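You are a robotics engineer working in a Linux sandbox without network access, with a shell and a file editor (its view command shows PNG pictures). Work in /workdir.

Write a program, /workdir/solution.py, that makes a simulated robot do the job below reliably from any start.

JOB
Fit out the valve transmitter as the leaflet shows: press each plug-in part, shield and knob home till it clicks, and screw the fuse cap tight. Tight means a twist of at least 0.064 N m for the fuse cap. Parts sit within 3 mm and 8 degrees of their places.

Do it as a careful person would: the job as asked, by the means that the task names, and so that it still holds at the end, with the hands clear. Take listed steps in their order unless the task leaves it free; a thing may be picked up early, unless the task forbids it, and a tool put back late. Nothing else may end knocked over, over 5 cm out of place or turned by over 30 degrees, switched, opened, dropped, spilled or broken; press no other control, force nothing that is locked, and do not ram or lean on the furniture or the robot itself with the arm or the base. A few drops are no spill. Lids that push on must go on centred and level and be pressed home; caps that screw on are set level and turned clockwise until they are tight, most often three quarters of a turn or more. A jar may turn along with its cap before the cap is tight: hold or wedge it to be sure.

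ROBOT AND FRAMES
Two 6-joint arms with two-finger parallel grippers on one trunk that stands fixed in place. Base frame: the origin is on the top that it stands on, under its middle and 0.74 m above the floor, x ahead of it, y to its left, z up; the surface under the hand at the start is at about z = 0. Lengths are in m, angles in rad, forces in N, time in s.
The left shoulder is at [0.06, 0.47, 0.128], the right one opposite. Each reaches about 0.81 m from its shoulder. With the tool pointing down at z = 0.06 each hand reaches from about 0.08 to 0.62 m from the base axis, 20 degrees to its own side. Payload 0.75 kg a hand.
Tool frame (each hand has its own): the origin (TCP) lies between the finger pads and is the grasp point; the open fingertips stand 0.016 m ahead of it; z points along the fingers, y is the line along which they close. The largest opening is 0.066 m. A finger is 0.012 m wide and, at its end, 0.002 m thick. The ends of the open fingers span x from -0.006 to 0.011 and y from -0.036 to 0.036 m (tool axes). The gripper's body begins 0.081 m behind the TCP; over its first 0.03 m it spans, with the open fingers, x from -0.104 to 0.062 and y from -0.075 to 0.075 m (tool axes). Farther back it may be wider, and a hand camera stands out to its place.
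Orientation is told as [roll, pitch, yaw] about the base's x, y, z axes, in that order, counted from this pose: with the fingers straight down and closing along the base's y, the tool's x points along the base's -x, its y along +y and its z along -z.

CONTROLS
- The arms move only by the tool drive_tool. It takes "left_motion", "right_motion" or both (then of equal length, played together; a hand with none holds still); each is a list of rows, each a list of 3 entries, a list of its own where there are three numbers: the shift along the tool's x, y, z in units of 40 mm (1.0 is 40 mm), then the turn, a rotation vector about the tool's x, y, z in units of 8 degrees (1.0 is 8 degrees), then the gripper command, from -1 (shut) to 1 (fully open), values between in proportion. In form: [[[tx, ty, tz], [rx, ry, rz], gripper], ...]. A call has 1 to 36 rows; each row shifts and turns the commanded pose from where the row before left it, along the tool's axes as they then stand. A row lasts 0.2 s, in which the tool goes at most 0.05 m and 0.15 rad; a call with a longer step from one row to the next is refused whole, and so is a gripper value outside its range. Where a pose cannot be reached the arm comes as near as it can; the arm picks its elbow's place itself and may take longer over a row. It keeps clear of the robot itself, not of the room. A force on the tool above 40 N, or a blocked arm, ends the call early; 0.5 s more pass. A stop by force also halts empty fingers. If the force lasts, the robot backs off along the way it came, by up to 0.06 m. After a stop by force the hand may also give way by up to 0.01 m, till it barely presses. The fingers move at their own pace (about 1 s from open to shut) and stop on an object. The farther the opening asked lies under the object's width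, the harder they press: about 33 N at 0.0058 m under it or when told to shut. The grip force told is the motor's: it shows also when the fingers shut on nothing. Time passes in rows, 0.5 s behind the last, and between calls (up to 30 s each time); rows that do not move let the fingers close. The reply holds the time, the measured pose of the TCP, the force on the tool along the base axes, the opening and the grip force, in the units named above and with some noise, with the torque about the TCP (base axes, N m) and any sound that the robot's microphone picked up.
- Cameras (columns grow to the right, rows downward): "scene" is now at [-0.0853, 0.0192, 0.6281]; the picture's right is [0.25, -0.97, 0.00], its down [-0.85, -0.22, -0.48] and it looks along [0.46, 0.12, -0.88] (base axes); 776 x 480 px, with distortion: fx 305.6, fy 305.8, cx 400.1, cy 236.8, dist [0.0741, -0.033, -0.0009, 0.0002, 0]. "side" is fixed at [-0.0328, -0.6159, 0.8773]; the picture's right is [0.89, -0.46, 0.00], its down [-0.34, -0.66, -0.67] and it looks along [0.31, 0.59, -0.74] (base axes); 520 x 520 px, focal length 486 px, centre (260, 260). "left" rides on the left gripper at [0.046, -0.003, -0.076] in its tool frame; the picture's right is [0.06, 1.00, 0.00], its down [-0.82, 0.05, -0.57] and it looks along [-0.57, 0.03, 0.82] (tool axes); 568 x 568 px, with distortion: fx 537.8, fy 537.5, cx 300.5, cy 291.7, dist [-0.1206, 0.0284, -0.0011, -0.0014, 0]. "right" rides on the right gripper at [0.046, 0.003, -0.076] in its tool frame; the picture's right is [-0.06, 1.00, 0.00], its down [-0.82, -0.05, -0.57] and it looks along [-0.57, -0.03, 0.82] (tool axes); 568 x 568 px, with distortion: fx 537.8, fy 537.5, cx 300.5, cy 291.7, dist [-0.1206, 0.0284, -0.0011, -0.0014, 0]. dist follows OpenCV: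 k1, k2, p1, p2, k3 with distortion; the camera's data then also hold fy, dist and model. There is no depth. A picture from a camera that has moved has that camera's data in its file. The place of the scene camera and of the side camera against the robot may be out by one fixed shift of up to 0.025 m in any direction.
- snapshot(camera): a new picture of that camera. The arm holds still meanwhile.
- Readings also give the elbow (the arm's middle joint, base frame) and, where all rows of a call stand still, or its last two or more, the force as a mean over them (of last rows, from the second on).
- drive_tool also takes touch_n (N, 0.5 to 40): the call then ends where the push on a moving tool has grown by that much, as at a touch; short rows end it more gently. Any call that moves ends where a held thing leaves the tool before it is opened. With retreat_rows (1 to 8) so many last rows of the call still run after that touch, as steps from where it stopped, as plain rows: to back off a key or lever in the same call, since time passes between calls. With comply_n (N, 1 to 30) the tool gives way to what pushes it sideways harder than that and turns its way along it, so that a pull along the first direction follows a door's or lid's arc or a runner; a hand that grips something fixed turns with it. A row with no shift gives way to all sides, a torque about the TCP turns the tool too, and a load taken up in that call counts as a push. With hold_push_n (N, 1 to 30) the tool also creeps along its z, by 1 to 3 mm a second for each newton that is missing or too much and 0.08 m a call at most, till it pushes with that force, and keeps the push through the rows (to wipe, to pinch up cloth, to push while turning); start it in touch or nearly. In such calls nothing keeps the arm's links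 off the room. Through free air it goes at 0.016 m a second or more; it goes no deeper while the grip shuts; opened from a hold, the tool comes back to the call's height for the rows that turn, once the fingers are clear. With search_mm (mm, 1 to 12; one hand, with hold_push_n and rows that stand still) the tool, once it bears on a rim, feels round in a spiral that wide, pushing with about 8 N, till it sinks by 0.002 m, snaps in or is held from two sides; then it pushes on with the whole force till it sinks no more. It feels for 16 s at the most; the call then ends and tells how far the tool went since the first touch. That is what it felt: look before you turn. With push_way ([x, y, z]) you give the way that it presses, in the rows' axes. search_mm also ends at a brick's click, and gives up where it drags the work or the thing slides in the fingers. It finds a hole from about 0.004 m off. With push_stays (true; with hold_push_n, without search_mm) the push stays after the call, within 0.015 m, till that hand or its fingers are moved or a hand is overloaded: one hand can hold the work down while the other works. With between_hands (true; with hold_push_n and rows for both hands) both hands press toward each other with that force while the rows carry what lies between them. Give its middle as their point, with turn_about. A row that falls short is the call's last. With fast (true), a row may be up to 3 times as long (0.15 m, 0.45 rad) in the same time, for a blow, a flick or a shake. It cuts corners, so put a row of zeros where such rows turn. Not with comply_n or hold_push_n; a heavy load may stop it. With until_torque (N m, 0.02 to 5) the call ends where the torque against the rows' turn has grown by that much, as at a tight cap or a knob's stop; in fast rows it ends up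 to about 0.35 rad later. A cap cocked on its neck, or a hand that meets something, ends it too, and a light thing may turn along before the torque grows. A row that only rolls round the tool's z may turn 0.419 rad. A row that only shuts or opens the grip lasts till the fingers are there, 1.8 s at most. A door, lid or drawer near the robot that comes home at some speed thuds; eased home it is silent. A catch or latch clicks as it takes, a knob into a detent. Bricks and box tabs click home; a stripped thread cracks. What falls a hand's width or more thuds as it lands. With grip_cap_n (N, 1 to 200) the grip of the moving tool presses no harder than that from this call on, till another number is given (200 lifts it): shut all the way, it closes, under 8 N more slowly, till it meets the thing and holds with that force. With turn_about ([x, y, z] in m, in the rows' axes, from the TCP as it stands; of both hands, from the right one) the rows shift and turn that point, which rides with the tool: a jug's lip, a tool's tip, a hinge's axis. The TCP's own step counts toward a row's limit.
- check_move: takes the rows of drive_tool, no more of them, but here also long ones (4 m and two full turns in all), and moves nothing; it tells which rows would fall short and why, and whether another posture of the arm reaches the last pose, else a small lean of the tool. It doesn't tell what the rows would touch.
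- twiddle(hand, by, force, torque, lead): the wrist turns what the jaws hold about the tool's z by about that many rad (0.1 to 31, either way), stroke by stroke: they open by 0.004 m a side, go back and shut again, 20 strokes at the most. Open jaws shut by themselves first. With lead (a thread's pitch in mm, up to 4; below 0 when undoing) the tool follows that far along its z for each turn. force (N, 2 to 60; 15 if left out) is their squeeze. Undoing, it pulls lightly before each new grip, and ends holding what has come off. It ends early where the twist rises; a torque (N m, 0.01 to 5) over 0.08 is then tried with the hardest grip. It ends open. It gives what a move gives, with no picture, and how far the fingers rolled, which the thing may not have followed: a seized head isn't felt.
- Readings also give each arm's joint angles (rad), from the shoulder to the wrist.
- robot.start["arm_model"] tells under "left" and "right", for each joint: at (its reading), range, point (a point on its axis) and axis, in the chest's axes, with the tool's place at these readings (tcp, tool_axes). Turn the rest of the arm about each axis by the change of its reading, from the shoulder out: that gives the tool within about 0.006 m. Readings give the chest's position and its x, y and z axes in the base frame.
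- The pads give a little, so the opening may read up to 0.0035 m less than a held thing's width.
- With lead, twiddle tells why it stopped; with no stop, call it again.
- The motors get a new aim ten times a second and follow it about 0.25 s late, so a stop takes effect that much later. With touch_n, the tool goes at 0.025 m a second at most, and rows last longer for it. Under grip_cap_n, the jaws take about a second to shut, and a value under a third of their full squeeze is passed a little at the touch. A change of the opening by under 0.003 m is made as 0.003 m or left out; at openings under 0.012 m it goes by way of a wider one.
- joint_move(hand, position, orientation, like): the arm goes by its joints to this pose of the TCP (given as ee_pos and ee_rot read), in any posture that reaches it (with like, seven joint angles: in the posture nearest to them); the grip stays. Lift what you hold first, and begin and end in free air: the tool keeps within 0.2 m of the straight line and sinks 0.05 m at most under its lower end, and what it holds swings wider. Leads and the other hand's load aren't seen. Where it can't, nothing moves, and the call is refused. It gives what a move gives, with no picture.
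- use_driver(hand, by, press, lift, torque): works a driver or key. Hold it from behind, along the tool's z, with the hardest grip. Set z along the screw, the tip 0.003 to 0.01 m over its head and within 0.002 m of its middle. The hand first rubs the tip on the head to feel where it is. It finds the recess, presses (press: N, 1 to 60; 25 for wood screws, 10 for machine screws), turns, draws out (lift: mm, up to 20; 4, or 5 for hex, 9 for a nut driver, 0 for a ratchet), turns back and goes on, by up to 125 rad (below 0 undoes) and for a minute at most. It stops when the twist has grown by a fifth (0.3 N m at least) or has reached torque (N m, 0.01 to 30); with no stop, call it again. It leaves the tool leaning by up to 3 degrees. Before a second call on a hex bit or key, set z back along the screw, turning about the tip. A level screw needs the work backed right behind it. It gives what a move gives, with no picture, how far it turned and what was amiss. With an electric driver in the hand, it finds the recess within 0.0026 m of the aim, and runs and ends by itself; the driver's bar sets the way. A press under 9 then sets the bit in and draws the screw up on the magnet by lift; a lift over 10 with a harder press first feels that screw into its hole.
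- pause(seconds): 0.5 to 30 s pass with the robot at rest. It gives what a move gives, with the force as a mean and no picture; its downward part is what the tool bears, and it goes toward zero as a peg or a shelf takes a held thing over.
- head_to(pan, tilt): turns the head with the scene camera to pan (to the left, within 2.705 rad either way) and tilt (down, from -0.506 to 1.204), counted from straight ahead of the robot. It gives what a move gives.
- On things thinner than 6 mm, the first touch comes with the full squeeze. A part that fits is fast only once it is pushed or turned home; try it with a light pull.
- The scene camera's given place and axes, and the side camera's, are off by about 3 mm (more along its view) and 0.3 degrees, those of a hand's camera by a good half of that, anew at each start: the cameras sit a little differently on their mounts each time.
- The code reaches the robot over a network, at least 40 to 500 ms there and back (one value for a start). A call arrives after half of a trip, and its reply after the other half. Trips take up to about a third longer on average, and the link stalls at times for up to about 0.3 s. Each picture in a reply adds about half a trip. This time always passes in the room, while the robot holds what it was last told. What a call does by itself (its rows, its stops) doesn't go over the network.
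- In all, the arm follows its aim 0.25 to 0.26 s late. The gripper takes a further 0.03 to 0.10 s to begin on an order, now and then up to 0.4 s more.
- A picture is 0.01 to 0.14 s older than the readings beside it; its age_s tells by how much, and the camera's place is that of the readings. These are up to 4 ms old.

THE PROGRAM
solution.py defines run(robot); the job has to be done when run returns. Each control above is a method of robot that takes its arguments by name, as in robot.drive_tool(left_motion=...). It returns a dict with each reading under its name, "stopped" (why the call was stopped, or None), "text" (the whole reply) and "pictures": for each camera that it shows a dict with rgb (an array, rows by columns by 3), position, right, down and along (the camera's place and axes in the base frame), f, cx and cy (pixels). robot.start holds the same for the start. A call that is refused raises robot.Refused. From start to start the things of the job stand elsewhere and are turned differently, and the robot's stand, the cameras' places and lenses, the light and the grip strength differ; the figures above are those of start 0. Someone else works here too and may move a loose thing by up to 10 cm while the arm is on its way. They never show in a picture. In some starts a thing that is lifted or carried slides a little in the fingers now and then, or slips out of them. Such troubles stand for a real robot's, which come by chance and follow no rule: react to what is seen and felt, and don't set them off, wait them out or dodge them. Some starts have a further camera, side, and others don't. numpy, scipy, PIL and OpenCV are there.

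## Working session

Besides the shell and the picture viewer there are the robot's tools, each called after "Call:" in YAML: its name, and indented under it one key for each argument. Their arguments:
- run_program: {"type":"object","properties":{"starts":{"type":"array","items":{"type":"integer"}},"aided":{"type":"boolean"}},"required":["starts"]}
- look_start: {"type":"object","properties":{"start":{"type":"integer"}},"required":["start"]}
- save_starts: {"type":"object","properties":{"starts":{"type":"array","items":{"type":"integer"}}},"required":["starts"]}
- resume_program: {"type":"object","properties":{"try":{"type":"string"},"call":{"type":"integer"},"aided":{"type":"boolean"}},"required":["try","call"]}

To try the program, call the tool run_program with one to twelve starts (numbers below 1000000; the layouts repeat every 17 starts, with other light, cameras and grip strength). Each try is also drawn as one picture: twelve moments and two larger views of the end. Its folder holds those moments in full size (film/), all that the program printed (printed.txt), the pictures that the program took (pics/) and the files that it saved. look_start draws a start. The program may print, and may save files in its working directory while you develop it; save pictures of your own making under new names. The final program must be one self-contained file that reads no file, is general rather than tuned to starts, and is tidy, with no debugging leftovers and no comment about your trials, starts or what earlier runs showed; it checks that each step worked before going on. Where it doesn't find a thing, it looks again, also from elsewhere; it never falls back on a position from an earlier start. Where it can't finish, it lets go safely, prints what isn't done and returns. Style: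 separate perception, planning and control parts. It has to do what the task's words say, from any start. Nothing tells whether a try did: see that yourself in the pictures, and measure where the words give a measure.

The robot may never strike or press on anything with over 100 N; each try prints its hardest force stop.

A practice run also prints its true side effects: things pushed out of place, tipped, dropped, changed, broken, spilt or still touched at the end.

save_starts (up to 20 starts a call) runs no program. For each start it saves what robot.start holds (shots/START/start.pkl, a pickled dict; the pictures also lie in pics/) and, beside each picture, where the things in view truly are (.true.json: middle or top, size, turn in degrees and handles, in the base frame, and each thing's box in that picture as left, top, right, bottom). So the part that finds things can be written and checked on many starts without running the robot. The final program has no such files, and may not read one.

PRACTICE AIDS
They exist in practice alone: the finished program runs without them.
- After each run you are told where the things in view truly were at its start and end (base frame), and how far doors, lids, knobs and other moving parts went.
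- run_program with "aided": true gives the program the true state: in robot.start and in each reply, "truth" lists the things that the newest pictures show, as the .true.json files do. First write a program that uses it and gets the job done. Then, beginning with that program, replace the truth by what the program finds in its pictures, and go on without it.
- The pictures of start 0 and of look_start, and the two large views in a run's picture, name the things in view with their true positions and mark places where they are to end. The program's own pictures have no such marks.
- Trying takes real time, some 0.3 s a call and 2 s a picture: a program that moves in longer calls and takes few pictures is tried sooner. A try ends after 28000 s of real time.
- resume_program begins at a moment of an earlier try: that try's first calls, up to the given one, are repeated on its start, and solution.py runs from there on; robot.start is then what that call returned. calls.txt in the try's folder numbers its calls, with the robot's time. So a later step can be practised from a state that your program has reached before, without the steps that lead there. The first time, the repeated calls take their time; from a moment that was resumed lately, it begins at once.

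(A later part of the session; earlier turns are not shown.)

```bash
cd /workdir && cat src/w_job.py src/t_crew.py src/k_bench.py
```

```text
# ======================================================================
# The job
# ======================================================================

MOST_MOVES = 16
MOST_LOOKS, MOST_SEARCHES = 4, 2


class Job:
    def __init__(self, robot):
        self.crew = Crew(robot)
        self.bench = self.crew.bench
        self.planner = Planner(self.bench)

    def survey(self):
        self.crew.find_fixtures()
        self.crew.search(earlier=self.crew.calibrate())

    def find(self, name):
        """Makes sure that the parts gone missing are found again, and that one of a kind is at hand."""
        bench = self.bench
        for searches in itertools.count():
            for _ in range(MOST_LOOKS):
                if bench.last_seen:
                    kind, point = bench.last_seen.pop()
                    self.crew.search(point)
                    self.crew.search_fixtures(kind, point)
            bench.last_seen.clear()
            if any(part.kind.name == name for part in bench.loose_parts()):
                return
            if searches == MOST_SEARCHES:
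                raise Trouble("no %s is to be found" % name)
            self.crew.search()
            bench.phantoms.clear()
            if searches:
                self.crew.search_fixtures(KINDS[name])

    def fit_one(self, name):
        """Brings a part of a kind to a seat, moving it or others about as it takes."""
        searches = 0
        for _ in range(MOST_MOVES):
            self.find(name)
            for part in self.bench.loose_parts():
                if part.kind.name == name and part.certainty < 0.2 and part.posture != "racked":
                    self.crew.examine(part)
            if self.bench.last_seen:
                continue
            move = self.planner.next_move()
            if move is None:
                trace("NO MOVE")
                searches += 1
                if searches > MOST_SEARCHES:
                    break
                self.planner.setbacks.clear()
                self.crew.search()
                continue
            try:
                if isinstance(move, Nudge):
                    trace("DRAG", move.part.kind.name, move.side, move.run * 1e3, move.tool[:3] * 100)
                    nudge_part(self.crew, self.planner, move)
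                else:
                    trace("MOVE", move)
                    Handling(self.crew, self.planner, move).carry_out()
            except Trouble as trouble:
                trace("TROUBLE", trouble)
            part = move.part
            if part.posture == "fitted":
                if self.secure(part):
                    return part
                part.posture = "racked"
        raise Trouble("the %s could not be fitted" % name)

    def secure(self, part):
        """Sees to it that a part which has no latch to be heard is in place for good; says whether it is."""
        if part.kind.name == "fuse cap":
            return tighten_cap(self.crew, part)
        return part.seat.clicks or self.crew.is_seated(part)

    def refasten(self, near):
        """Presses the parts round a seat home again if one of them has been heard to come loose."""
        fitted = [part for part in self.bench.parts if part.posture == "fitted" and part.kind.name in PRESSES]
        topmost = {(part.seat.x, part.seat.y): part for part in sorted(fitted, key=lambda part: part.middle[Z])}
        for part in sorted(topmost.values(), key=lambda part: np.hypot(part.seat.x - near.x, part.seat.y - near.y))[:4]:
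            if self.crew.unexplained_clicks() < 0:
                trace("REFASTEN", part.kind.name)
                press_home(self.crew, self.planner, part)
        if self.crew.unexplained_clicks() < 0:
            raise Trouble("a part near the %s has come loose" % near.kind)

    def fit_all(self):
        open_seats = self.planner.open_seats
        while open_seats:
            trace("STEP", self)
            part = self.fit_one(open_seats[0].kind)
            self.refasten(part.seat)
            open_seats.remove(part.seat)

    def stand_down(self):
        for side in SIDES:
            try:
                self.crew.park(side)
            except Trouble as trouble:
                print("Stopped: %s." % trouble)


def run(robot):
    job = Job(robot)
    try:
        job.survey()
        job.fit_all()
    except (Trouble, robot.Refused) as trouble:
        print("Stopped: %s." % trouble)
        print("Not done: " + ", ".join(seat.kind for seat in job.planner.open_seats))
    job.stand_down()


# ======================================================================
# Control: moving about and looking
# ======================================================================

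TRAVEL_HEIGHT = 0.026


class Trouble(Exception):
    """A step did not work out."""


class Crew:
    """Both arms, with their cameras, at the bench."""

    def __init__(self, robot):
        self.robot = robot
        self.bench = Bench()
        self.arms = {side: Arm(robot, side) for side in SIDES}
        self.last_pictures = {}

    def space(self, side, without=(), height=None, other_q=None):
        """An arm's free space; unless told otherwise it keeps above whatever may lie on the table unseen."""
        arm, other = self.arms[side], self.arms[OTHER_SIDE[side]]
        if height is None:
            height = TRAVEL_HEIGHT if self.bench.surveyed else UNKNOWN_HEIGHT
        return FreeSpace(arm.kinematics, arm.offsets, height, self.bench.solids(without), other.q if other_q is None else other_q)

    def travel(self, side, goal, load=NO_LOAD, without=()):
        arm = self.arms[side]
        opening = arm.opening
        for _ in range(3):
            space = self.space(side, without)
            start = np.clip(arm.q, space.low + 0.002, space.high - 0.002)
            corners = PathFinder(space, start, goal, arm.opening, load).find()
            if corners is None:
                raise Trouble("no free way for the %s arm" % side)
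            stopped = arm.follow(np.concatenate([joint_line(a, b) for a, b in zip(corners, corners[1:])]))
            trace("travel", side, len(corners), stopped, (arm.q - goal) * 1e3)
            if len(load) and arm.opening < opening - 0.004:
                raise Trouble("the %s hand has lost its load" % side)
            if not stopped and np.abs(arm.q - goal).max() < 0.04:
                return
            arm.relax()
        raise Trouble("the %s arm does not get through" % side)

    def park(self, side):
        if joint_distance(self.arms[side].q, PARKED[side]) > 0.15:
            self.travel(side, PARKED[side])

    def snap(self, side):
        arm = self.arms[side]
        picture = Picture(self.robot.snapshot(camera=side)["pictures"][side], side, arm.read_q, arm.opening)
        self.bench.calibration.place(picture)
        self.bench.note_table_colour(picture)
        self.last_pictures[side] = picture
        return picture

    def tour(self, side, postures):
        """Takes a picture in each of the postures that the arm gets to."""
        pictures = []
        for q in nearest_first(self.arms[side].q, postures):
            try:
                self.park(OTHER_SIDE[side])
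                self.travel(side, q)
                self.arms[side].open_to(FULL_OPENING)
                pictures.append(self.snap(side))
            except Trouble:
                continue
        return pictures

    def head_picture(self, pan, tilt):
        self.robot.head_to(pan=pan, tilt=tilt)
        return Picture(self.robot.snapshot(camera="scene")["pictures"]["scene"])

    def find_fixtures(self):
        """Finds the chassis and the leaflet with the head's camera."""
        mounts = {side: inverse(arm.read_pose) @ camera_pose(self.robot.start["pictures"][side])
                  for side, arm in self.arms.items()}
        for side, arm in self.arms.items():
            arm.relax()
            self.park(side)
        for pan, tilt in ((0.04, 0.85), (0.25, 0.95), (-0.2, 0.75), (0.0, 1.05)):
            picture = self.head_picture(pan, tilt)
            chassis = find_chassis(picture)
            if chassis is None:
                continue
            anchor_head_picture(picture, chassis)
            leaflet = find_leaflet(picture, chassis)
            if leaflet is not None:
                self.bench.calibration, self.bench.leaflet = Calibration(mounts, chassis), leaflet
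                return
        raise Trouble("the transmitter and its leaflet are not to be seen")

    def calibrate(self):
        """Looks at the chassis from many sides to learn where the hands really are; gives the pictures."""
        bench, pictures, lacking = self.bench, [], SIDES
        leaflet_from_chassis = inverse(bench.chassis) @ bench.leaflet
        for _ in range(3):
            for side in lacking:
                taken = [PARKED[side]] + [picture.read_q for picture in pictures if picture.side == side]
                self.park(OTHER_SIDE[side])
                views = calibration_views(self.space(side), bench.calibration.mounts[side], bench.chassis, 9, taken)
                pictures += self.tour(side, views)
            agreeing = bench.calibration.learn(pictures)
            trace("calibration", agreeing, to_vector(bench.chassis) * 1e3, bench.calibration.numbers[3:] * 1e3)
            lacking = [side for side in SIDES if agreeing[side] < 7]
            if not lacking:
                bench.leaflet = bench.chassis @ leaflet_from_chassis
                for side, arm in self.arms.items():
                    arm.offsets, arm.kinematics = bench.calibration.offsets[side], bench.calibration.kinematics[side]
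                return pictures
        raise Trouble("the hand cameras do not agree on where the transmitter is")

    def scan(self, points, times, earlier=()):
        """Takes pictures from above until each of the points has been seen so many times."""
        bench, views, sights = self.bench, [], []
        wanted = np.full(len(points), times)
        for picture in earlier:
            wanted -= in_sight(picture, picture.pose[None], points, bench.screens())[0]
        targets = np.unique(np.round(points[:, :2] / 0.08), axis=0) * 0.08
        cameras = np.concatenate([camera_ring((x, y, 0), (0.33,), (0, 20), 4, 6) for x, y in targets])
        for side in SIDES:
            space = self.space(side, (), UNKNOWN_HEIGHT, PARKED[OTHER_SIDE[side]])
            own = cameras[cameras[:, Y, 3] * np.sign(SHOULDER[side][Y]) > -0.05]
            poses, postures = reachable_views(space, bench.calibration.mounts[side], own)
            views += [(pose, (side, q)) for pose, q in zip(poses, postures)]
            lens = self.last_pictures[side]
            lens.opening = FULL_OPENING
            lens.block_fingers(bench.calibration.mounts[side])
            sights.append(in_sight(lens, poses, points, bench.screens()))
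        chosen = covering_views(views, np.concatenate(sights), wanted, 8)
        order = sorted(SIDES, key=lambda side: -joint_distance(self.arms[side].q, PARKED[side]))
        return [picture for side in order for picture in self.tour(side, [q for s, q in chosen if s == side])]

    def look_closely(self, point, direction, screens):
        """A close picture of a point from about a direction, in a list; empty if none can be had."""
        spaces = [self.space(side, (), UNKNOWN_HEIGHT, PARKED[OTHER_SIDE[side]]) for side in SIDES]
        postures = {side: arm.q for side, arm in self.arms.items()}
        view = close_view(spaces, self.bench.calibration.mounts, point, direction, screens, postures)
        return self.tour(view[0], [view[1]]) if view else []

    def examine(self, part, earlier=()):
        """Looks closely at a part from two sides, to see whether it is there and which end is its foot."""
        screens, pictures = self.bench.screens_round(part), list(earlier)
        ways = unit((part.middle - self.bench.chassis[:3, 3]) * (1, 1, 0)) if part.is_upright else part.pose[:3, Z]
        for height, way in ((-0.002, -1), ((part.kind.height + 2) * MM, 1)):
            end = part.middle if part.is_upright else (part.pose @ (0, 0, height, 1))[:3]
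            direction = unit(way * ways + (0.8 if part.kind.name == "shield" else 2) * UP)
            pictures += self.look_closely(end, direction, screens)
        seen, lead = relocate(part, pictures, screens), 1
        if seen.score < SURE_SCORE and part.posture != "racked":
            rival = find_near(part, pictures, self.bench)
            seen = rival if rival.score > seen.score + 0.15 else seen
        if part.posture != "racked" and (part.posture != "standing" or part.kind.lies):
            seen, lead = right_way_round(seen, pictures, screens)
        trace("PIC", "examine", pictures, [(part.kind.outline, seen.pose), (part.kind.marks, seen.pose)])
        trace("   examine", part.kind.name, seen.score, len(pictures))
        if seen.score < LEAST_SCORE:
            self.bench.write_off(part)
        else:
            part.pose, part.posture, part.score, part.certainty = seen.pose, seen.posture, 1.0, min(2 * abs(lead), 1)

    def is_seated(self, part):
        """Looks whether a part stands where it should on the chassis."""
        screens, top = self.bench.screens_round(part), (part.pose @ (0, 0, part.kind.height * MM, 1))[:3]
        for bearing in (np.pi, 2.0, -2.0):
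            pictures = self.look_closely(top, unit(spin(Z, bearing)[:3, X] + UP), screens)
            prior = pose_prior(part.kind, part.pose, part.pose, (0.001, 0.001, 0.002, 0.03, 0.03, 0.03))
            pose, seen = fit_views(pictures, part.kind.outline, part.pose, prior, (3, 2, 1.4, 1), screens)
            score = likeness(part.kind, pictures, seen, screens)
            trace("PIC", "seated", pictures, [(part.kind.outline, pose)])
            trace("   seated", part.kind.name, score, to_vector(inverse(part.pose) @ pose) * 1e3)
            if score > LEAST_SCORE and is_near(part.pose, pose, 0.0028, 0.12):
                return True
        return False

    def unexplained_clicks(self):
        """How many more latches have been heard to take than there are parts known to be latched."""
        latched = sum(part.posture == "fitted" and part.seat.clicks for part in self.bench.parts)
        return sum(arm.clicks for arm in self.arms.values()) - latched

    def search(self, around=None, earlier=()):
        """Looks for the parts that are lacking near a point; without one, takes stock of the whole table afresh."""
        bench = self.bench
        points = bench.open_table(0.02)
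        if around is None:
            bench.parts = [part for part in bench.parts if part.posture in ("fitted", "racked")]
            bench.surveyed = False
        else:
            points = points[np.linalg.norm((points - around)[:, :2], axis=1) < 0.17]
        pictures = list(earlier) + self.scan(points, 2, earlier)
        view = TopView(pictures, points.min(0) - 0.02, points.max(0) + 0.02, bench.screens())
        for any_posture in (False, True) if earlier else (True,):
            bench.parts += find_parts(view, pictures, bench, any_posture)
        bench.surveyed = True
        for part in bench.loose_parts():
            if part.score < SURE_SCORE:
                self.examine(part)
        trace("search", around, len(pictures), dict(bench.lacking()), [(p.kind.name, p.posture, round(p.score, 2)) for p in bench.loose_parts()])

    def search_fixtures(self, kind, around=None):
        """Looks for a part that is lacking on top of the racks and the chassis, near a point or all over."""
        bench, screens = self.bench, self.bench.screens_round(None)
        for low, high in RACKS + [FOOTPRINT]:
            grid = np.meshgrid(*[np.arange(a + 5, b, 15) for a, b in zip(low[:2], high[:2])], high[Z] + 8)
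            points = move_points(bench.chassis, np.stack(grid, -1).reshape(-1, 3) * MM)
            if around is not None:
                points = points[np.linalg.norm((points - around)[:, :2], axis=1) < 0.08]
            if len(points) and kind.name in bench.lacking():
                pictures = self.scan(points, 5)
                view = TopView(pictures, points.min(0) - 0.025, points.max(0) + 0.025, screens, points[0, Z] - 0.008)
                part = find_askew(kind, view, pictures, bench)
                if part:
                    trace("PIC", "askew", pictures, [(part.kind.outline, part.pose), (part.kind.marks, part.pose)])
                    bench.parts.append(part)
                    self.examine(part, best_pictures(pictures, part.middle, screens, 2))
                    part.certainty = 0


# ======================================================================
# Perception: what is known of the bench
# ======================================================================

UNKNOWN_HEIGHT = 0.045
# Until the chassis and the leaflet are found, the arms stay out of everywhere that they may be.
UNKNOWN_SOLIDS = [Solid.box(shift(), (0.17, 0.48), (-0.22, 0.25), (0, 0.115)),
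                  Solid.box(shift(), (0.46, 0.9), (-0.32, 0.35), (0, 0.14)),
                  Solid.box(shift(), (0.52, 0.9), (-0.32, 0.35), (0, 0.29)),
                  Solid.box(shift(), (-1, 1), (0.585, 0.9), (0, 1)), Solid.box(shift(), (0.68, 1), (-1, 1), (0, 1))]


class Bench:
    def __init__(self):
        self.calibration = None
        self.leaflet = None
        self.surveyed = False
        self.parts = []
        self.last_seen = []     # the kinds of the parts that have gone missing, each with the point near which it did
        self.phantoms = []      # parts that a close look did not bear out
        self.table_colours = dict.fromkeys(SIDES, np.zeros(3))

    @property
    def chassis(self):
        return self.calibration.chassis

    def fixtures(self):
        if self.leaflet is None:
            return list(UNKNOWN_SOLIDS)
        return chassis_solids(self.chassis) + [leaflet_solid(self.leaflet)]

    def loose_parts(self):
        return [part for part in self.parts if part.posture != "fitted"]

    def solids(self, without=()):
        """Everything that is in an arm's way."""
        return self.fixtures() + [solid for part in self.parts if part not in without for solid in part.solids()]

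    def screens(self):
        return [(BULK_OUTLINE, self.chassis), (LEAFLET_OUTLINE, self.leaflet)]

    def screens_round(self, part):
        """All that may hide a part."""
        others = [(other.kind.outline, other.pose) for other in self.parts if other is not part]
        return self.screens() + [(CHASSIS_OUTLINE, self.chassis)] + others

    def lose(self, part, near):
        self.parts.remove(part)
        self.last_seen.append((part.kind, near))

    def write_off(self, part):
        """Gives up a part that has turned out not to be where it seemed to be."""
        self.lose(part, part.middle)
        self.phantoms.append(part)

    def is_phantom(self, part):
        return any(other.kind is part.kind and np.linalg.norm(part.middle - other.middle) < 0.005 for other in self.phantoms)

    def is_on_deck(self, part):
        return box_solid(self.chassis, FOOTPRINT).distance(part.middle * (1, 1, 0) + DECK_HEIGHT / 2 * UP) <= 0

    def lacking(self):
        """How many parts of each kind have yet to be found."""
        return Counter(PART_COUNTS) - Counter(part.kind.name for part in self.parts)

    def is_open(self, points, margin=0.0):
        """Which points, just over the table, are clear of its fixtures."""
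        on_table = (points - self.chassis[:3, 3]) @ self.chassis[:3, :2] / MM
        free = ((on_table > TABLE[0]) & (on_table < TABLE[1])).all(-1)
        in_leaflet = (points - self.leaflet[:3, 3]) @ self.leaflet[:3, :2] / MM
        free &= (in_leaflet[..., X] < -5) | (np.abs(in_leaflet[..., Y]) > LEAFLET_SIZE[1] / 2 + 10)
        bulk = [box_solid(self.chassis, corners) for corners in [FOOTPRINT] + RACKS]
        for solid in bulk + STAND_SOLIDS:
            free &= solid.distance(points) > margin
        return free

    def open_table(self, spacing, margin=0.0):
        """A grid of points just over the table, where there are no fixtures."""
        x, y = np.meshgrid(*[np.arange(low * MM, high * MM, spacing) for low, high in zip(*TABLE)])
        points = move_points(self.chassis, np.c_[x.ravel(), y.ravel(), np.full(x.size, 0.01 - DECK_HEIGHT)])
        return points[self.is_open(points, margin) & (points[:, X] > -0.02)]

    def note_table_colour(self, picture):
        points = self.open_table(0.012, 0.004) * (1, 1, 0)
        pixels = picture.project(points)
        shows = picture.shows(pixels) & ((points - picture.pose[:3, 3]) @ picture.pose[:3, Z] > 0.03)
        shows[shows] = ~screened(points[shows], picture.pose[:3, 3], self.screens(), 0.003)
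        if shows.sum() > 25:
            colours = colour_features(sample_image(picture.rgb, pixels[None, shows])[0])
            self.table_colours[picture.side] = np.median(colours, 0)
        picture.table = self.table_colours[picture.side]
```

```bash
cd /workdir && cat src/r_arm.py src/v_cap.py
```

```text
# ======================================================================
# Control: one arm
# ======================================================================

ROW_SHIFT, ROW_TURN = 0.04, 8 * DEG
MAX_ROWS = 36
LEAST_SHIFT = 0.00013       # a row that shifts by less is not carried out
# For each joint: torque to the radian, its lag at rest and through friction, and how far these vary between arms.
STIFFNESS = np.array([170.0, 265.0, 250.0, 68.0, 120.0, 18.0])
LAGS = np.array([(0, -3.1, 4.9, 0, 0, 0), (2.6, 8.4, 6.2, 1.8, 3.0, 3.2)]) * 1e-3
LAG_SPREAD = np.array([(1, 1.3, 2.2, 1.5, 1.5, 0.7), (0.6, 1.3, 1.2, 0.9, 0.8, 0.5)]) * 1e-3
STICKING_PER_NM = np.array([0, 1.58, 0.36, 2.0, 0, 0]) * 1e-3
SAG_SHARE = 0.73


class Arm:
    """Moves one arm by its joints, making up for their sag and friction."""

    def __init__(self, robot, side):
        self.robot, self.side = robot, side
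        self.nominal = self.kinematics = NOMINAL[side]
        self.offsets = np.zeros(6)
        self.lags, self.lag_doubt = LAGS.copy(), np.diag(LAG_SPREAD.ravel() ** 2)
        self.clicks = 0         # latches heard to take, less those heard to let go
        self.note(robot.start)
        self.aim = self.read_pose
        self.grip = 1.0

    def note(self, reply):
        """Takes in the readings of a reply."""
        self.reply = reply
        turn = Rotation.from_euler("xyz", reply[self.side + "_ee_rot"]).as_matrix()
        self.read_pose = make_pose(turn, reply[self.side + "_ee_pos"]) @ FINGERS_DOWN
        self.read_q = self.nominal.joints(self.read_pose)
        self.opening = reply[self.side + "_opening"]
        sounds = re.findall(r"\w+", str(reply.get("heard") or ""))
        self.clicks += sounds.count("snap") - sounds.count("pop")
        trace("HEARD", sounds)

    @property
    def q(self):
        return self.read_q + self.offsets

    @property
    def tool(self):
        return self.kinematics.tool(self.q)

    def joint_aim(self, q, heading=0.0, exerted=0.0):
        """The aims under which the arm is at q, with the joints going the ways of heading and exerting torques."""
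        weight = self.nominal.gravity_torque(q)
        sticking = self.lags[1] + STICKING_PER_NM * np.abs(weight - exerted)
        return q - self.offsets + self.lags[0] + (exerted - SAG_SHARE * weight) / STIFFNESS + heading * sticking

    def learn_lags(self, aim, heading):
        """Refines the lags from where a slow, free move has left the joints."""
        effect = np.c_[np.eye(6), np.diag(heading)]
        wobble = 0.004 * np.linalg.inv(self.kinematics.jacobian(self.q, self.tool[:3, 3]))[:, 3:]
        noise = wobble @ wobble.T + np.diag(0.0018 ** 2 + (2 * LAGS[1] * (heading == 0)) ** 2)
        surprise = aim - self.joint_aim(self.q, heading)
        weight = np.linalg.inv(effect @ self.lag_doubt @ effect.T + noise)
        if surprise @ weight @ surprise < 60:
            gain = self.lag_doubt @ effect.T @ weight
            self.lags += (gain @ surprise).reshape(2, 6)
            self.lag_doubt += 0.02 * np.diag(LAG_SPREAD.ravel() ** 2) - gain @ effect @ self.lag_doubt

    def relax(self):
        """Makes the present posture the commanded one, which also clears what error the rows have summed up."""
        q = self.joint_aim(self.q)
        aim = self.nominal.tool(q)
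        angles = Rotation.from_matrix((aim @ FINGERS_DOWN)[:3, :3]).as_euler("xyz")
        try:
            self.note(self.robot.joint_move(hand=self.side, position=aim[:3, 3].tolist(), orientation=angles.tolist(),
                                            like=np.insert(q * JOINT_SIGN[self.side], 2, 0).tolist()))
            self.aim = aim
        except self.robot.Refused as refusal:
            trace("   relax refused", refusal)
            self.aim = self.read_pose

    def send(self, aims):
        """Plays joint aims, a row each unless the step is too long. Returns why the robot stopped early, or None."""
        poses, rows = [self.aim], []
        for pose in self.nominal.tool(np.array(aims)):
            start, whole = poses[-1], to_vector(inverse(poses[-1]) @ pose)
            count = int(max(np.linalg.norm(whole[:3]) / 0.048, np.linalg.norm(whole[3:]) / 0.146)) + 1
            if np.linalg.norm(whole[:3]) < LEAST_SHIFT:
                pose[:3, 3] = start[:3, 3]
            poses += [blend(start, pose, (k + 1) / count) for k in range(count)]
        for before, after in zip(poses, poses[1:]):
            step = to_vector(inverse(before) @ after)
            rows.append([(step[:3] / ROW_SHIFT).tolist(), (step[3:] / ROW_TURN).tolist(), self.grip])
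        for first in range(0, len(rows), MAX_ROWS):
            try:
                self.note(self.robot.drive_tool(**{self.side + "_motion": rows[first:first + MAX_ROWS]}))
                reason = self.reply["stopped"] or ("out of reach" if "out of reach" in self.reply["text"] else None)
            except self.robot.Refused as refusal:
                reason = str(refusal)
            if reason:
                trace("   STOPPED", reason)
                self.relax()
                return reason
            self.aim = poses[min(first + MAX_ROWS, len(rows))]
        return None

    def paced(self, path, pace):
        """The postures of a path at which the rows end, easing in and out."""
        poses = self.nominal.tool(path)
        steps = inverse(poses[:-1]) @ poses[1:]
        turns = Rotation.from_matrix(steps[:, :3, :3]).magnitude()
        effort = np.max([np.linalg.norm(steps[:, :3, 3], axis=1) / ROW_SHIFT, turns / ROW_TURN * 1.1,
                         np.abs(np.diff(path, axis=0)).max(1) / 0.17], axis=0)
        done = np.r_[0, np.cumsum(effort + 1e-9)] / pace
        rows = int(np.ceil(done[-1])) + 2
        ease = np.minimum(np.minimum(np.arange(rows) + 1, rows - np.arange(rows)) / 2, 1)
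        marks = np.cumsum(ease) / ease.sum() * done[-1]
        return np.array([np.interp(marks, done, column) for column in path.T]).T

    def follow(self, path, pace=0.85, learn=False):
        """Goes along closely spaced postures and comes to rest at the last."""
        postures = self.paced(np.array(path), pace)
        moves = np.diff(np.r_[[self.q], postures], axis=0)
        heading, aims = np.zeros(6), []
        for q, move in zip(postures, moves):
            heading = np.where(np.abs(move) > 1e-4, np.sign(move), heading)
            aims.append(self.joint_aim(q, heading))
        stopped = self.send(aims + [aims[-1], self.joint_aim(postures[-1])])
        if learn and not stopped:
            self.learn_lags(aims[-1], heading)
        return stopped

    def go_straight(self, tool, pace=0.4, learn=False):
        path = straight_line(self.kinematics, self.tool, tool)
        if np.isnan(path).any():
            return "out of reach"
        return self.follow(path, pace, learn)

    def miss(self, tool, point):
        """How far a point on the tool, given in its frame, is from where it would be at that tool pose; and the turn."""
        error = to_vector(shift(*-point) @ inverse(tool) @ self.tool @ shift(*point))
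        return np.r_[tool[:3, :3] @ error[:3], tool[:3, :3] @ error[3:]]

    def settle(self, tool, point=np.zeros(3), tolerance=0.001, tries=5):
        """Nudges the joints until a point on the tool is in place; says whether it got there."""
        goal = self.kinematics.joints(tool)
        for attempt in range(tries + 1):
            miss = self.miss(tool, point)
            trace("   settle", miss * 1e3, (self.q - goal) * 1e3)
            if np.linalg.norm(miss * (1, 1, 0.3, 0.03, 0.03, 0.015)) < tolerance * (1 + 0.1 * attempt):
                return True
            if attempt == tries or np.isnan(goal).any():
                return False
            error = goal - self.q
            heading = np.where(np.abs(error) > np.maximum(0.0011, 0.25 * LAGS[1]), np.sign(error), 0)
            rest, aim = self.joint_aim(goal), self.joint_aim(goal, heading)
            if not self.send([aim, aim, aim, rest]):
                self.learn_lags(aim, heading)
        return False

    def set_grip(self, opening, **options):
        """Opens or closes the fingers; an opening of 0 grips."""
        self.grip = float(np.clip(2 * opening / FULL_OPENING - 1, -1, 1))
        self.note(self.robot.drive_tool(**{self.side + "_motion": [[[0.0] * 3, [0.0] * 3, self.grip]]}, **options))

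    def open_to(self, opening):
        if abs(self.opening - opening) > 0.0015 or self.grip == -1:
            self.set_grip(opening)

    def blend_to(self, aim, rows):
        start = self.nominal.joints(self.aim)
        rows = max(rows, int(np.abs(aim - start).sum() / 0.12) + 1)
        return self.send(list(np.linspace(start, aim, rows + 1)[1:]) + [aim])

    def push(self, tool, point, force, rolling=False):
        """Bears down with a force at a point of the base frame, going towards a tool pose."""
        q = self.kinematics.joints(tool)
        if np.isnan(q).any():
            return "out of reach"
        jacobian = self.kinematics.jacobian(q, point)
        heading = np.clip(np.linalg.solve(jacobian, np.r_[-UP, 0, 0, -rolling]) / 0.3, -1, 1)
        return self.blend_to(self.joint_aim(q, heading, -force * jacobian[Z]), 2)

    def ease_off(self):
        self.blend_to(self.joint_aim(self.q), 3)


# ======================================================================
# Control: screwing the fuse cap tight
# ======================================================================

CAP_GRIP = 20
CAP_HOLD = 0.031
CAP_STEP = 0.15
CAP_PUSH = 2
CAP_STROKES = 6
# The twist as it is read, with the wrist's own friction in it, at which the cap is well past tight.
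TIGHT_TWIST = 0.17


def cap_stroke(space, cap, opening):
    """The posture with the hand straight above the cap, and the range through which the wrist can roll there."""
    q = space.kinematics.joints(cap.pose @ shift(z=CAP_HOLD) @ FINGERS_DOWN)
    rolls = np.arange(-2.85, 2.86, 0.05)
    postures = np.c_[np.tile(q[:5], (len(rolls), 1)), rolls]
    free = np.r_[False, space.clearance(postures, opening) > 0, False]
    starts, ends = np.flatnonzero(free[1:] & ~free[:-1]), np.flatnonzero(free[:-1] & ~free[1:])
    if not len(starts):
        return q, 0.0, 0.0
    longest = (ends - starts).argmax()
    return q, rolls[starts[longest]], rolls[ends[longest] - 1]


def turn_cap(arm, q, last_roll, axis):
    """Rolls the wrist on from a posture, bearing down lightly; gives the angle turned and whether the cap is tight."""
    first_roll, twists = q[5], [0.0]
    while q[5] + CAP_STEP < last_roll:
        tool = arm.kinematics.tool(q) @ spin(Z, CAP_STEP)
        tool[Z, 3] = arm.tool[Z, 3] - 0.0003
        q = arm.kinematics.joints(tool)
        if arm.push(tool, axis, CAP_PUSH, rolling=True):
            break
        twists.append(arm.reply[arm.side + "_torque"][Z])
        if twists[-1] > TIGHT_TWIST and twists[-1] + twists[-2] > 1.6 * TIGHT_TWIST:
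            trace("   twists", np.array(twists) * 100)
            return q[5] - first_roll, True
    trace("   twists", np.array(twists) * 100)
    return q[5] - first_roll, False


def tighten_cap(crew, cap):
    """Turns the cap clockwise, stroke by stroke, until it is found tight again on a fresh grip; says whether it was."""
    opening = HOLDS["fuse cap"][2][0] * MM + 0.007
    strokes = {side: cap_stroke(crew.space(side, [cap], 0.0, PARKED[OTHER_SIDE[side]]), cap, opening) for side in SIDES}
    side = max(SIDES, key=lambda s: strokes[s][2] - strokes[s][1])
    arm, (q, first_roll, last_roll) = crew.arms[side], strokes[side]
    trace("cap stroke", side, first_roll, last_roll)
    if last_roll - first_roll < 1:
        raise Trouble("there is no room to turn the fuse cap")
    start = arm.kinematics.tool(np.r_[q[:5], first_roll])
    crew.park(OTHER_SIDE[side])
    arm.open_to(opening)
    was_tight = False
    for _ in range(int(CAP_STROKES * 5.7 / (last_roll - first_roll))):
        crew.travel(side, arm.kinematics.joints(shift(z=0.03) @ start))
        arm.relax()
        arm.go_straight(start, 0.2, True)
        arm.settle(start, np.array([0, 0, 0.008]), 0.0007)
        arm.set_grip(0, grip_cap_n=CAP_GRIP)
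        if abs(arm.opening - opening + 0.0085) > 0.003:
            arm.set_grip(opening, grip_cap_n=FULL_GRIP)
            arm.go_straight(shift(z=0.03) @ arm.tool, 0.3)
            break
        turned, tight = turn_cap(arm, arm.kinematics.joints(start), last_roll, cap.pose[:3, 3])
        arm.ease_off()
        arm.set_grip(opening, grip_cap_n=FULL_GRIP)
        arm.go_straight(shift(z=0.03) @ arm.tool, 0.3)
        if tight and was_tight and turned < 1:
            return True
        was_tight = tight
    return False
```

```bash
cd /workdir && cat src/e_parts.py | sed -n 95,235p
```

```text
                         [(12.3, 0, 20), (13.1, 20, 31)])
    knob = turned_outline([(15.8, 0), (15.8, 2.3), (11.8, 2.3), (11.8, 21)], [(15.8, 0), (15.8, 2.3), (11.8, 21)],
                          [(15.8, 0, 2.3), (11.8, 0, 21)])
    relay, crystal = can_outline(14, 14, 37, 7), can_outline(4.5, 9.5, 24)
    crystal_pins = marks_on(crystal, [(0, side * y) for side in (-1, 1) for y in (5.5, 6.7)], 4)
    kinds = [
        Kind("coil", (15.8, 15.8), 60, 7, True, True, coil, [(4, 56, ORANGE)], marks_on(coil, pin_ring(9), 7)),
        Kind("output valve", (18, 18), 95.2, 9, True, True, output, [(4, 18, BROWN), (35, 65, GLASS)]),
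        Kind("cooler", (13, 13), 18.2, 0, True, False, cooler, [(16, 18, SILVER)]),
        Kind("small valve", (10.5, 10.5), 47.7, 6.5, True, True, small, [(12, 30, GLASS)],
             marks_on(small, pin_ring(6), 6.5)),
        Kind("shield", (15.5, 15.5), 59.5, 0, True, True, shield, [(5, 55, BLACK)],
             marks_on(shield, rings=[(5.6, 59.5), (13.6, 0)])),
        Kind("relay", (14, 14), 37, 7, False, True, relay, [(1.5, 5.5, BLACK), (10, 34, GREEN)]),
        Kind("fuse", (5, 5), 38, 0, True, False, fuse, [(30, 37, STEEL)]),
        Kind("fuse cap", (13.1, 13.1), 31, 0, True, False, cap, [(20, 31, MAROON)]),
        Kind("knob", (15.8, 15.8), 21, 0, True, False, knob, [(18, 21, CREAM)])]
    kinds += [Kind(name + " crystal", (4.5, 9.5), 24, 4, False, True, crystal, [(4, 20, colour)], crystal_pins)
              for name, colour in CRYSTAL_COLOURS.items()]
    return {kind.name: kind for kind in kinds}


KINDS = describe_kinds()
PART_COUNTS = {name: 1 for name in KINDS} | {"output valve": 2, "cooler": 2, "small valve": 3, "shield": 3, "knob": 2}


def resting_pose(kind, posture):
    """A part's pose on a table, with the middle of its footprint at the origin."""
    if posture == "standing":
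        return np.eye(4)
    if posture == "upside down":
        return shift(z=kind.height * MM) @ spin(X, np.pi)
    if posture == "lying":
        return shift(-kind.height / 2 * MM, 0, kind.half[X] * MM) @ spin(Y, np.pi / 2)
    return shift(-kind.height / 2 * MM, 0, kind.half[Y] * MM) @ spin(Y, np.pi / 2) @ spin(Z, np.pi / 2)


def postures_of(kind):
    """The ways in which a part can rest on the table, the usual one first."""
    postures = ["lying", "standing"] if kind.lies else ["standing", "lying"]
    if not kind.name.endswith("valve") and kind.name != "fuse":
        postures.append("upside down")
    return postures + ["on edge"] * (kind.half[X] != kind.half[Y])


# Round parts that are thinner in places: radius, from height, to height.
STEPPED = {"output valve": [(18, -9, 84), (4.5, 84, 95.2)], "knob": [(11.8, 0, 21), (15.8, 0, 2.3)]}


def part_solids(kind, pose):
    if not kind.is_round:
        return [Solid.box(pose, *[(-half * MM, half * MM) for half in kind.half], (-kind.pins * MM, kind.height * MM))]
    posts = STEPPED.get(kind.name, [(kind.half[X], -kind.pins, kind.height)])
    return [Solid.post(pose, *np.array(post) * MM) for post in posts]


def part_balls(kind, pose):
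    """Balls that cover a part."""
    radius = (kind.half[X] if kind.is_round else np.hypot(*kind.half) * 0.9) * MM
    ends = np.array([(0, 0, -kind.pins * MM + 0.6 * radius), (0, 0, kind.height * MM - 0.6 * radius)])
    return ball_row(*move_points(pose, ends), int(kind.height * MM / radius) + 2, radius)


@dataclass(eq=False)
class Part:
    kind: Kind
    pose: np.ndarray
    posture: str
    score: float = 0.0
    certainty: float = 1.0  # how well its foot is known from its top
    seat: "Seat" = None     # where it stands on the chassis, if it does
    misses: int = 0         # how often the fingers have shut on its place in vain
    misfits: Counter = field(default_factory=Counter)       # how often each seat has failed to take it

    @property
    def middle(self):
        return (self.pose @ (0, 0, self.kind.height / 2 * MM, 1))[:3]

    @property
    def is_upright(self):
        return abs(self.pose[Z, Z]) > 0.7

    def solids(self):
        return part_solids(self.kind, self.pose)

    def overlaps(self, other):
        """Whether the two could not both be there."""
        small, big = sorted((self, other), key=lambda part: part.kind.bulk)
        spine = move_points(small.pose, np.linspace(0.1, 0.8, 7)[:, None] * (0, 0, small.kind.height * MM))
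        return big.solids()[0].distance(spine).min() - min(small.kind.half) * MM < -0.004


# Where the fingers may hold each kind: from height, to height, and the widths there along y and along x.
HOLDS = {"coil": (3, 58, (31, 31)), "output valve": (28, 73, (36, 36)), "cooler": (2, 18, (25.8, 25.8)),
         "small valve": (3, 37, (21, 21)), "shield": (2, 59, (31, 31)), "relay": (2, 36, (28, 28)),
         "fuse": (2, 37, (10, 10)), "fuse cap": (3, 31, (25.5, 25.5)), "knob": (5, 21, (23.5, 23.5))}
HOLDS |= {name + " crystal": (1, 23, (19, 9)) for name in CRYSTAL_COLOURS}
# Where the fingertips press on each kind from above: the height, and the opening between them.
PRESSES = {"coil": (60, 12), "output valve": (85, 14), "cooler": (18, 12), "small valve": (45, 9), "shield": (59.5, 18),
           "relay": (37, 12), "knob": (21, 12)} | {name + " crystal": (24, 0) for name in CRYSTAL_COLOURS}
# Kinds whose members look alike, though each may latch on one of their seats only.
PAIRED = ("shield", "knob")


@dataclass(eq=False)
class Seat:
    """Where a part is to stand, in mm on the chassis: its foot, and the foot's height at the rim it has to pass."""
    kind: str
    x: float
    y: float
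    z: float
    rim: float
    clear: float = 0        # the height of whatever the part has to be lowered over first
    clicks: bool = True

    @property
    def depth(self):
        return (self.rim - self.z) * MM

    @property
    def lift(self):
        """How far above the seat the part is free to move sideways."""
        return (max(self.rim + KINDS[self.kind].pins, self.clear) - self.z) * MM

    def pose(self, chassis):
        return chassis @ shift(self.x * MM, self.y * MM, self.z * MM)


def leaflet_steps():
    """The seats in the order in which the leaflet fills them."""
    def inside(kind, socket, clicks=True):
        return Seat(kind, *socket[:2], KINDS[kind].pins - 1, socket[-1], clicks=clicks)

    seats = [inside("coil", COIL_SOCKET)] + [inside("output valve", socket) for socket in OUTPUT_SOCKETS]
    seats += [Seat("cooler", *socket[:2], 93.5, 103.3, clicks=False) for socket in OUTPUT_SOCKETS]
    seats += [inside("small valve", socket) for socket in SMALL_SOCKETS]
    seats += [Seat("shield", *socket[:2], -1, socket[-1], 54) for socket in SMALL_SOCKETS]
    seats += [inside("relay", RELAY_SOCKET), inside("fuse", FUSE_HOLDER, False)]
    seats += [Seat("fuse cap", *FUSE_HOLDER[:2], 18.8, FUSE_HOLDER[-1], 38, False)]
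    seats += [inside(colour + " crystal", socket) for colour, socket in CRYSTAL_SOCKETS.items()]
    return seats + [Seat("knob", *shaft[:2], 4.6, shaft[-1]) for shaft in SHAFTS]
```

```bash
cd /workdir && grep -n "MOVE\|OUTCOME\|TROUBLE\|HEARD \[.\+\]\|REFAST\|Stopped" runs/041_start37/out.txt | tail -22 | cut -c1-200; cat dev/dg.sh
```

```text
201:MOVE #229 t=587.6 cooler standing [539.3 451.4   9.3] left tau -40 [-3.  0. 23.] -> fitted [400.9 -61.1 144.5] cost 11.584 41.8 41.8 cpu 145
227:   OUTCOME home [400.9 -61.1 144.5]
233:MOVE #255 t=645.8 cooler standing [183.3 228.    9.2] left tau -25 [ 2.  0. 23.] -> fitted [401.2   4.9 144.5] cost 11.358 41.8 41.8 cpu 150
256:   OUTCOME home [401.2   4.9 144.5]
274:MOVE #289 t=722.9 small valve lying [ 289.3 -449.9   10.2] right tau 60 [10.   0.  30.9] -> fitted [339.2   5.1  56.5] cost 12.564 37.0 37.0 cpu 162
307:   OUTCOME home [339.2   5.1  56.5]
310:MOVE #319 t=783.6 small valve lying [ 381.1 -462.1   10.5] right tau 40 [10.   0.  30.9] -> fitted [339.  -52.9  56.5] cost 12.382 37.0 37.0 cpu 170
344:   OUTCOME home [339.  -52.9  56.5]
347:MOVE #352 t=851.7 small valve lying [ 137.8 -180.8   10.1] right tau -80 [-12.    0.   35.7] -> fitted [ 338.7 -110.9   56.5] cost 13.989 29.0 37.0 cpu 179
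380:   OUTCOME home [ 338.7 -110.9   56.5]
401:MOVE #397 t=954.2 shield lying [ 520.3 -365.9   16.1] right tau 40 [ 6.   0.  59.4] -> fitted [339.2   5.1  50. ] cost 12.136 47.0 47.0 cpu 193
446:   OUTCOME silent [339.2   5.1  50. ]
470:   OUTCOME blocked [ 338.7 -110.9   50. ]
495:   OUTCOME silent [ 338.7 -110.9   50. ]
521:   OUTCOME silent [339.  -52.9  50. ]
536:MOVE #519 t=1175.1 shield racked [339.  -52.9  79.8] right tau -25 [ 1.   0.  53.5] -> standing [ 393.2 -513.1    0. ] cost 21.173 47.0 47.0 cpu 219
563:MOVE #548 t=1243.0 shield standing [ 393.3 -512.6   30.3] right tau -25 [ 1.   0.  53.5] -> fitted [339.2   5.1  50. ] cost 10.416 47.0 47.0 cpu 229
600:   OUTCOME home [339.2   5.1  50. ]
602:REFASTEN small valve
603:REFASTEN small valve
617:REFASTEN cooler
632:REFASTEN cooler
#!/bin/bash
for d in "$@"; do echo "== $d"; grep -E "STEP|TROUBLE|NO MOVE|DRAG|REFASTEN|ADAPT|^search|OUTCOME (blocked|silent|stopped)|examine|pop|thud|END" $d/out.txt | cut -c1-${W:-110} | awk '/^STEP/{printf "%s ", $2"@"$(NF-2); next}{print}'; done
```

```bash
cd /workdir && sed -n '401,602p' runs/041_start37/out.txt | grep -v "settle\|travel" | sed 's/  */ /g' | cut -c1-150
```

```text
MOVE #397 t=954.2 shield lying [ 520.3 -365.9 16.1] right tau 40 [ 6. 0. 59.4] -> fitted [339.2 5.1 50. ] cost 12.136 47.0 47.0 cpu 193
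 track [74.9 74.9 74.9 74.8] [array([0.5, 0.6, 0. ]), array([0.5, 0.7, 0. ]), array([0.5, 0.7, 0.1]), array([ 0.6, 0.7, -0.1])]
 before grasp 0.749 1.083 [ 0.7 -0. -0.8 0.1 -1.8 0. ]
 TRUE pre #399 [ 3.2 2.3 -0.7] (90, -126.0) 89.758
 way round shield 0.162 1.082 1.071
 shut 30.0 31.0 [-0.4 0.4 0.7] [-0.1 0.1 1.1]
 in hand 0.641 [-1.6 0.5 0.2 8.6 31. -0. ]
 in hand 0.652 [-1.3 0.4 0.3 6.3 31.3 0. ]
 TRUE ref #411 [ 3.6 2.3 -0.4] (90, -31.0) 87.965
 slide 0.0 [0. 0.] 0.565 0.565 0.565 down [0.8 0.6]
 in hand 0.801 [-1.4 -0.1 -0.6 -0.4 23. 0. ]
 TRUE held #413 [2.9 2.3 0.5] (90, -27.0) 86.6
 slide 0.0 [0. 0.] 0.518 0.518 0.518 down [-0.6 0.8]
 in hand 0.719 [-0. 0.1 0.3 0.8 2.6 0. ]
 TRUE held #415 [1.3 1.6 0.2] (3, -136.0) 0.085
 chassis [-0. 0.2] 0.764 204
 hover [-0.3 -0.6 20.2 -1.6 1.3 0.7]
 sink 0 [-1.1 0.1 16.6 -2.6 8.4 0.9] [1.1 2. 3.7]
 sink 0 [-3.5 -0.4 16.9 -3.6 20.6 2.4] [-1. 0.1 7.2]
 sink 3 [-0.8 -0.3 16.3 -1.4 3.9 5.4] [-4.1 -5.8 4.7]
 sink 6 [-0.8 -0.5 16.3 -4.8 2.7 -1.3] [-1.8 -1.8 9.7]
 sink 9 [ 0. -0.4 15.9 -0.1 1.2 -0. ] [-1.1 -2.2 12.3]
 sink 12 [ 0.1 -0.6 15.7 -1.4 4.5 -1.6] [-0.5 2.3 17.4]
 sink 15 [ 3.3 -1.2 13.6 -0.9 -5.6 -1.1] [-3.5 -2.5 17.1]
 HEARD pop
 sink 15 [ 4.8 -1.6 11.7 0.4 -7.8 1.9] [-2.5 1.5 19.9]
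 sink 15 [ 7.6 -0.2 3. 3.8 -20.2 -0.5] [ 1.8 5.2 14.9]
 HEARD snap
 sink 15 [ 5.1 0.5 -1.8 -1.2 -3.1 4.1] [ 6.9 12. 13.5]
 HEARD pop
 sink 15 [ 4.7 0.3 -2.7 -3.9 2.4 1.9] [ 4.5 8.2 17.7]
 sink 18 [ 4.9 0.1 -4.1 -0.3 6. 5.9] [ 5.1 9.1 19.9]
 sink 18 [ 5.5 0.1 -6. 0.3 5.6 9.5] [ 4.1 6.3 15.3]
 OUTCOME silent [339.2 5.1 50. ]
 slide 0.0 [ 2.5 -3. ] 0.347 0.276 0.347 down [-0.6 0.8]
 in hand 0.625 [ 0.1 0. 0.2 -1. -2.6 -0. ]
 TRUE held #437 [ 6.2 4. -1.9] (6, -159.0) 0.324
 ADAPT [-2.6 -0.1 3.1 -0.8 2.6 -0.6]
 slide 0.0 [0. 0.] 0.419 0.419 0.419 down [-0.6 0.8]
 in hand 0.385 [-0.3 -0.1 -0.2 -0.6 4.4 0. ]
 TRUE held #439 [ 5.3 4.4 -1.8] (5, -159.0) 0.154
 chassis [0.1 0. ] 0.745 171
 hover [ 0.7 0.3 20.8 3. -2.2 -3.4]
 sink 0 [-0.5 0.6 18.4 2.4 9.6 3.8] [-0.2 -0.6 -1.1]
 sink 0 [-1. 0.2 18.3 -2.5 8.8 5.4] [-0.6 -0.4 -1.8]
 sink 3 [-0.9 0. 18.1 -2.5 9. 3.4] [-0.7 -0.6 7.1]
 sink 6 [-0.3 0.1 18.1 -0.3 6.6 5.5] [1.2 1.8 6.7]
 sink 9 [-0.4 -0. 18. -0.2 7.6 5.6] [ 1.8 3.2 13.3]
 sink 12 [-0.4 0.1 18. 1.5 8.4 7.4] [ 4. 6.7 14.8]
 sink 15 [-0.4 0. 17.9 1.6 9.5 6.5] [ 4.7 7.7 18.1]
 OUTCOME blocked [ 338.7 -110.9 50. ]
 slide 3.0 [0.5 0. ] 0.335 0.127 0.335 down [-0.6 0.8]
 in hand 0.664 [-2.8 -0.1 -0.3 -4. 46.8 -0. ]
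 TRUE held #456 [ 3.3 3.7 -1.6] (1, -161.0) 0.446
 chassis [-0.2 0. ] 0.745 179
 hover [-0.1 0.1 21.1 -0.6 -2.7 -0. ]
 sink 0 [-0.5 0. 16.1 1. -0.7 -0.6] [ 0.9 0.1 -1.9]
 sink 0 [-1. 0.6 7.1 3.8 -0.7 -4. ] [-0.2 1.9 -0.2]
 sink 0 [-1.2 0.8 2. 3.6 -0.9 -1.4] [ 0.2 -0.2 -0.9]
 sink 0 [-1.4 0.2 1.8 0.6 1.3 1.2] [-3.2 -1.3 11.6]
 sink 3 [-1.5 0.2 1.6 4.3 6.1 4. ] [ 0.4 1.7 10.3]
 sink 6 [-1.1 0.2 1.4 2.3 1.9 5.1] [-1.2 -0.1 10.6]
 sink 9 [-1.1 0.1 1.3 0.9 4.2 4.4] [-0.7 1.4 14.8]
 sink 12 [ 0.1 -0.3 0.8 2.3 1.7 10.2] [-0.7 -0.2 16.1]
 sink 15 [-0. -0.3 0.8 2.5 3.9 8.3] [ 2.2 4.3 16.7]
 sink 18 [-0.2 -0.4 0.6 2. 8.1 9.1] [ 0.7 5.6 26.1]
 sink 21 [-0.2 -0.4 0.6 1.2 8.2 8.7] [ 4.4 7. 24.9]
 sink 24 [-0.1 -0.5 0.5 1.2 8.3 6.7] [ 5.5 5.3 26.3]
 OUTCOME silent [ 338.7 -110.9 50. ]
 slide -1.5 [0. 1.] 0.375 0.285 0.375 down [-0.6 0.8]
 in hand 0.697 [ 0.4 -0.1 0.3 0.1 -4.8 0. ]
 TRUE held #480 [ 3. 2.4 -0.9] (0, -118.0) 1.014
 chassis [-0.1 -0.1] 0.791 264
 hover [-0. 1.2 20.8 4. 2. -2. ]
 sink 0 [ 0. 0.1 15.7 1.1 -1.4 -3.8] [ 0.9 1.2 -1. ]
 sink 0 [-0.9 0.6 6.7 0.2 -1. -0.5] [-0.7 -1.1 -1.4]
 sink 0 [-0.6 0.2 0.9 -2. -2.5 -0.6] [-1.9 -1.6 -0.1]
 sink 0 [-1.8 0.2 0.7 2.4 6.2 3.1] [-0.1 -2.1 10.5]
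 sink 3 [-1.8 0. 0.6 1.6 6.3 1.7] [0.4 1. 9.2]
 sink 6 [-1.6 0.1 0.5 2.5 4.3 -1. ] [ 1.2 2.5 11.9]
 sink 9 [-1.4 0.1 0.4 2.4 6.3 1.2] [ 2.1 3.2 11.4]
 sink 12 [-1.4 0. 0.3 2.6 8.4 -0.7] [ 3.6 5. 13.7]
 sink 15 [-1.4 0. 0.2 2.6 8.4 -0.6] [ 4.9 5.6 17.8]
 sink 18 [-1.4 0. 0.2 2.7 8.5 -2.7] [ 5.2 5.7 22.9]
 sink 21 [-1.1 0. 0.1 2.7 8.5 -2.6] [ 5.5 6.2 23.7]
 sink 24 [-1.1 0.1 -0. 4.4 8.5 -5.8] [ 8.3 8.7 26.9]
 OUTCOME silent [339. -52.9 50. ]
 let go
 press right [[-85.5 -49.7 15.1]
 [-48.9 86.8 8.6]
 [-17.4 0. -98.5]]
 press 0 [ 0.7 -0.2 0.1 1.2 -0.6 -0.9] [ 0.2 -0.7 2.7]
 press 0 [ 0.7 -0.2 0. 1.2 -0.6 -0.9] [-0.1 -0.6 4.2]
 press 6 [ 0.9 0.2 -0.1 1.6 -6. 1. ] [ 1.6 2.2 15.7]
 press 12 [ 0.6 -0.1 -0.3 3.4 -5.2 -0.5] [ 3.7 5.6 18.9]
 press 18 [ 0.5 -0.1 -0.4 6.1 -6. 0.1] [ 4.6 7.4 23.7]
 press 24 [ 0.3 0.1 -0.5 6.5 -6.9 0.1] [ 3.3 5.9 27.6]
 press 30 [ 0.2 0.2 -0.7 6.6 -6.9 0.2] [ 6.6 8.5 37.7]
 STOPPED stopped in row 2 (right hand): the force on the tool passed its limit at 40 N (the readings are from after the stop); the commanded pose is n
MOVE #519 t=1175.1 shield racked [339. -52.9 79.8] right tau -25 [ 1. 0. 53.5] -> standing [ 393.2 -513.1 0. ] cost 21.173 47.0 47.0 cpu 219
 track [74.4 74.8] [array([0.9, 1.3, 0. ]), array([ 1.1, 1.5, -0. ])]
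 before grasp 0.744 0.686 [ 1.8 0.3 0.1 0.2 -6.3 0. ]
 TRUE pre #522 [2.1 1.6 0.1] (0, -118.0) 0.363
 shut 29.2 31.0 [ 0.3 0.2 -1.1] [ 0.2 0.4 -0.9]
 in hand 0.528 [ 0. -0.3 0.1 -2.6 -2.3 -0. ]
 in hand 0.531 [ 0. -0.3 0.3 -2.6 -0.6 -0. ]
 TRUE ref #532 [ 2.1 1.6 -0.2] (0, -118.0) 0.4
 slide 0.0 [0. 0.] 0.435 0.435 0.435 down [0.4 0.9]
 in hand 0.667 [-0.6 0.1 0.3 1.2 3.8 0. ]
 TRUE held #534 [ 2.5 2.8 -0.3] (0, -118.0) 0.363
 slide 0.0 [0. 0.] 0.509 0.509 0.509 down [0.4 0.9]
 in hand 0.636 [-0.1 0. 0. 0.5 -1. 0. ]
 TRUE held #536 [ 4.5 3.4 -0.8] (0, 107.0) 0.153
 let go
 track [71.3 71.3] [array([-0.2, -0.2, -0. ]), array([-0.2, -0.2, -0. ])]
 track [76.7 76.7] [array([-0.3, 1.4, 0. ]), array([-0.3, 1.4, 0. ])]
 way round shield 0.639 0.773 0.766
 examine shield 0.773 2
MOVE #548 t=1243.0 shield standing [ 393.3 -512.6 30.3] right tau -25 [ 1. 0. 53.5] -> fitted [339.2 5.1 50. ] cost 10.416 47.0 47.0 cpu 229
 track [67.4 67.4] [array([ 0.2, -0.4, 0. ]), array([ 0.2, -0.5, 0. ])]
 before grasp 0.674 0.637 [ 0.6 0.1 -0. -0.5 -4. 0. ]
 TRUE pre #550 [ 4.5 3.1 -0.3] (0, 106.0) 0.264
 shut 29.4 31.0 [0.2 0.7 0.5] [0.2 0.8 0.5]
 in hand 0.6 [ 0. -0.1 0.2 -0.6 -2.6 -0. ]
 in hand 0.601 [-0.1 -0.1 0.2 -0.6 -2.5 -0. ]
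 TRUE ref #559 [ 4.4 2.9 -0.5] (0, 106.0) 0.409
 slide 0.0 [0. 0.] 0.542 0.542 0.542 down [0.4 0.9]
 in hand 0.649 [-0. -0. 0. -0.4 -0.6 -0. ]
 TRUE held #561 [ 4.2 3.7 -0.8] (0, 106.0) 0.572
 slide 0.0 [0. 0.] 0.394 0.394 0.394 down [0.4 0.9]
 in hand 0.62 [-0.3 0. -0.1 0.5 3.8 -0. ]
 TRUE held #563 [ 2.5 2.1 -0.4] (0, -119.0) 0.195
 chassis [0.2 0.6] 0.807 140
 hover [-0.9 -0.3 19.8 -0.7 -0.7 -1.3]
 sink 0 [-0.2 -0.1 13.8 -1.6 -2.6 -0.9] [-0.1 -0.7 -1. ]
 sink 0 [-0.3 -0.2 4.7 1.8 3.2 -3.9] [-1.6 -2.7 -2. ]
 sink 0 [-0.4 -0. 1.7 -2.2 -2.3 2.2] [ 0.5 0.1 -0.7]
 sink 0 [-0.1 0.4 1.5 2.4 -2.5 2.4] [-1. 0.8 7.9]
 sink 3 [ 0.8 0.2 1.4 1.9 -8. -4.3] [ 2.2 3.7 12.5]
 sink 6 [ 0.7 0.2 1.4 0.8 -9.8 -2.6] [ 2.1 4.6 15.3]
 sink 9 [-0. 0.1 1.3 0.1 -7.8 -3.1] [-1. -2.1 9.4]
 sink 12 [-0.3 -0. 1.3 0.2 -5.9 -4.2] [ 1.5 3.6 15.3]
 sink 15 [-0.5 0.1 1.2 0.3 -5.8 -2.2] [ 3.7 7.5 18.1]
 HEARD snap
 sink 18 [-0. -0.1 0.2 0.1 -7.7 -1.9] [ 6.5 9.6 20. ]
 OUTCOME home [339.2 5.1 50. ]
 let go
REFASTEN small valve
```

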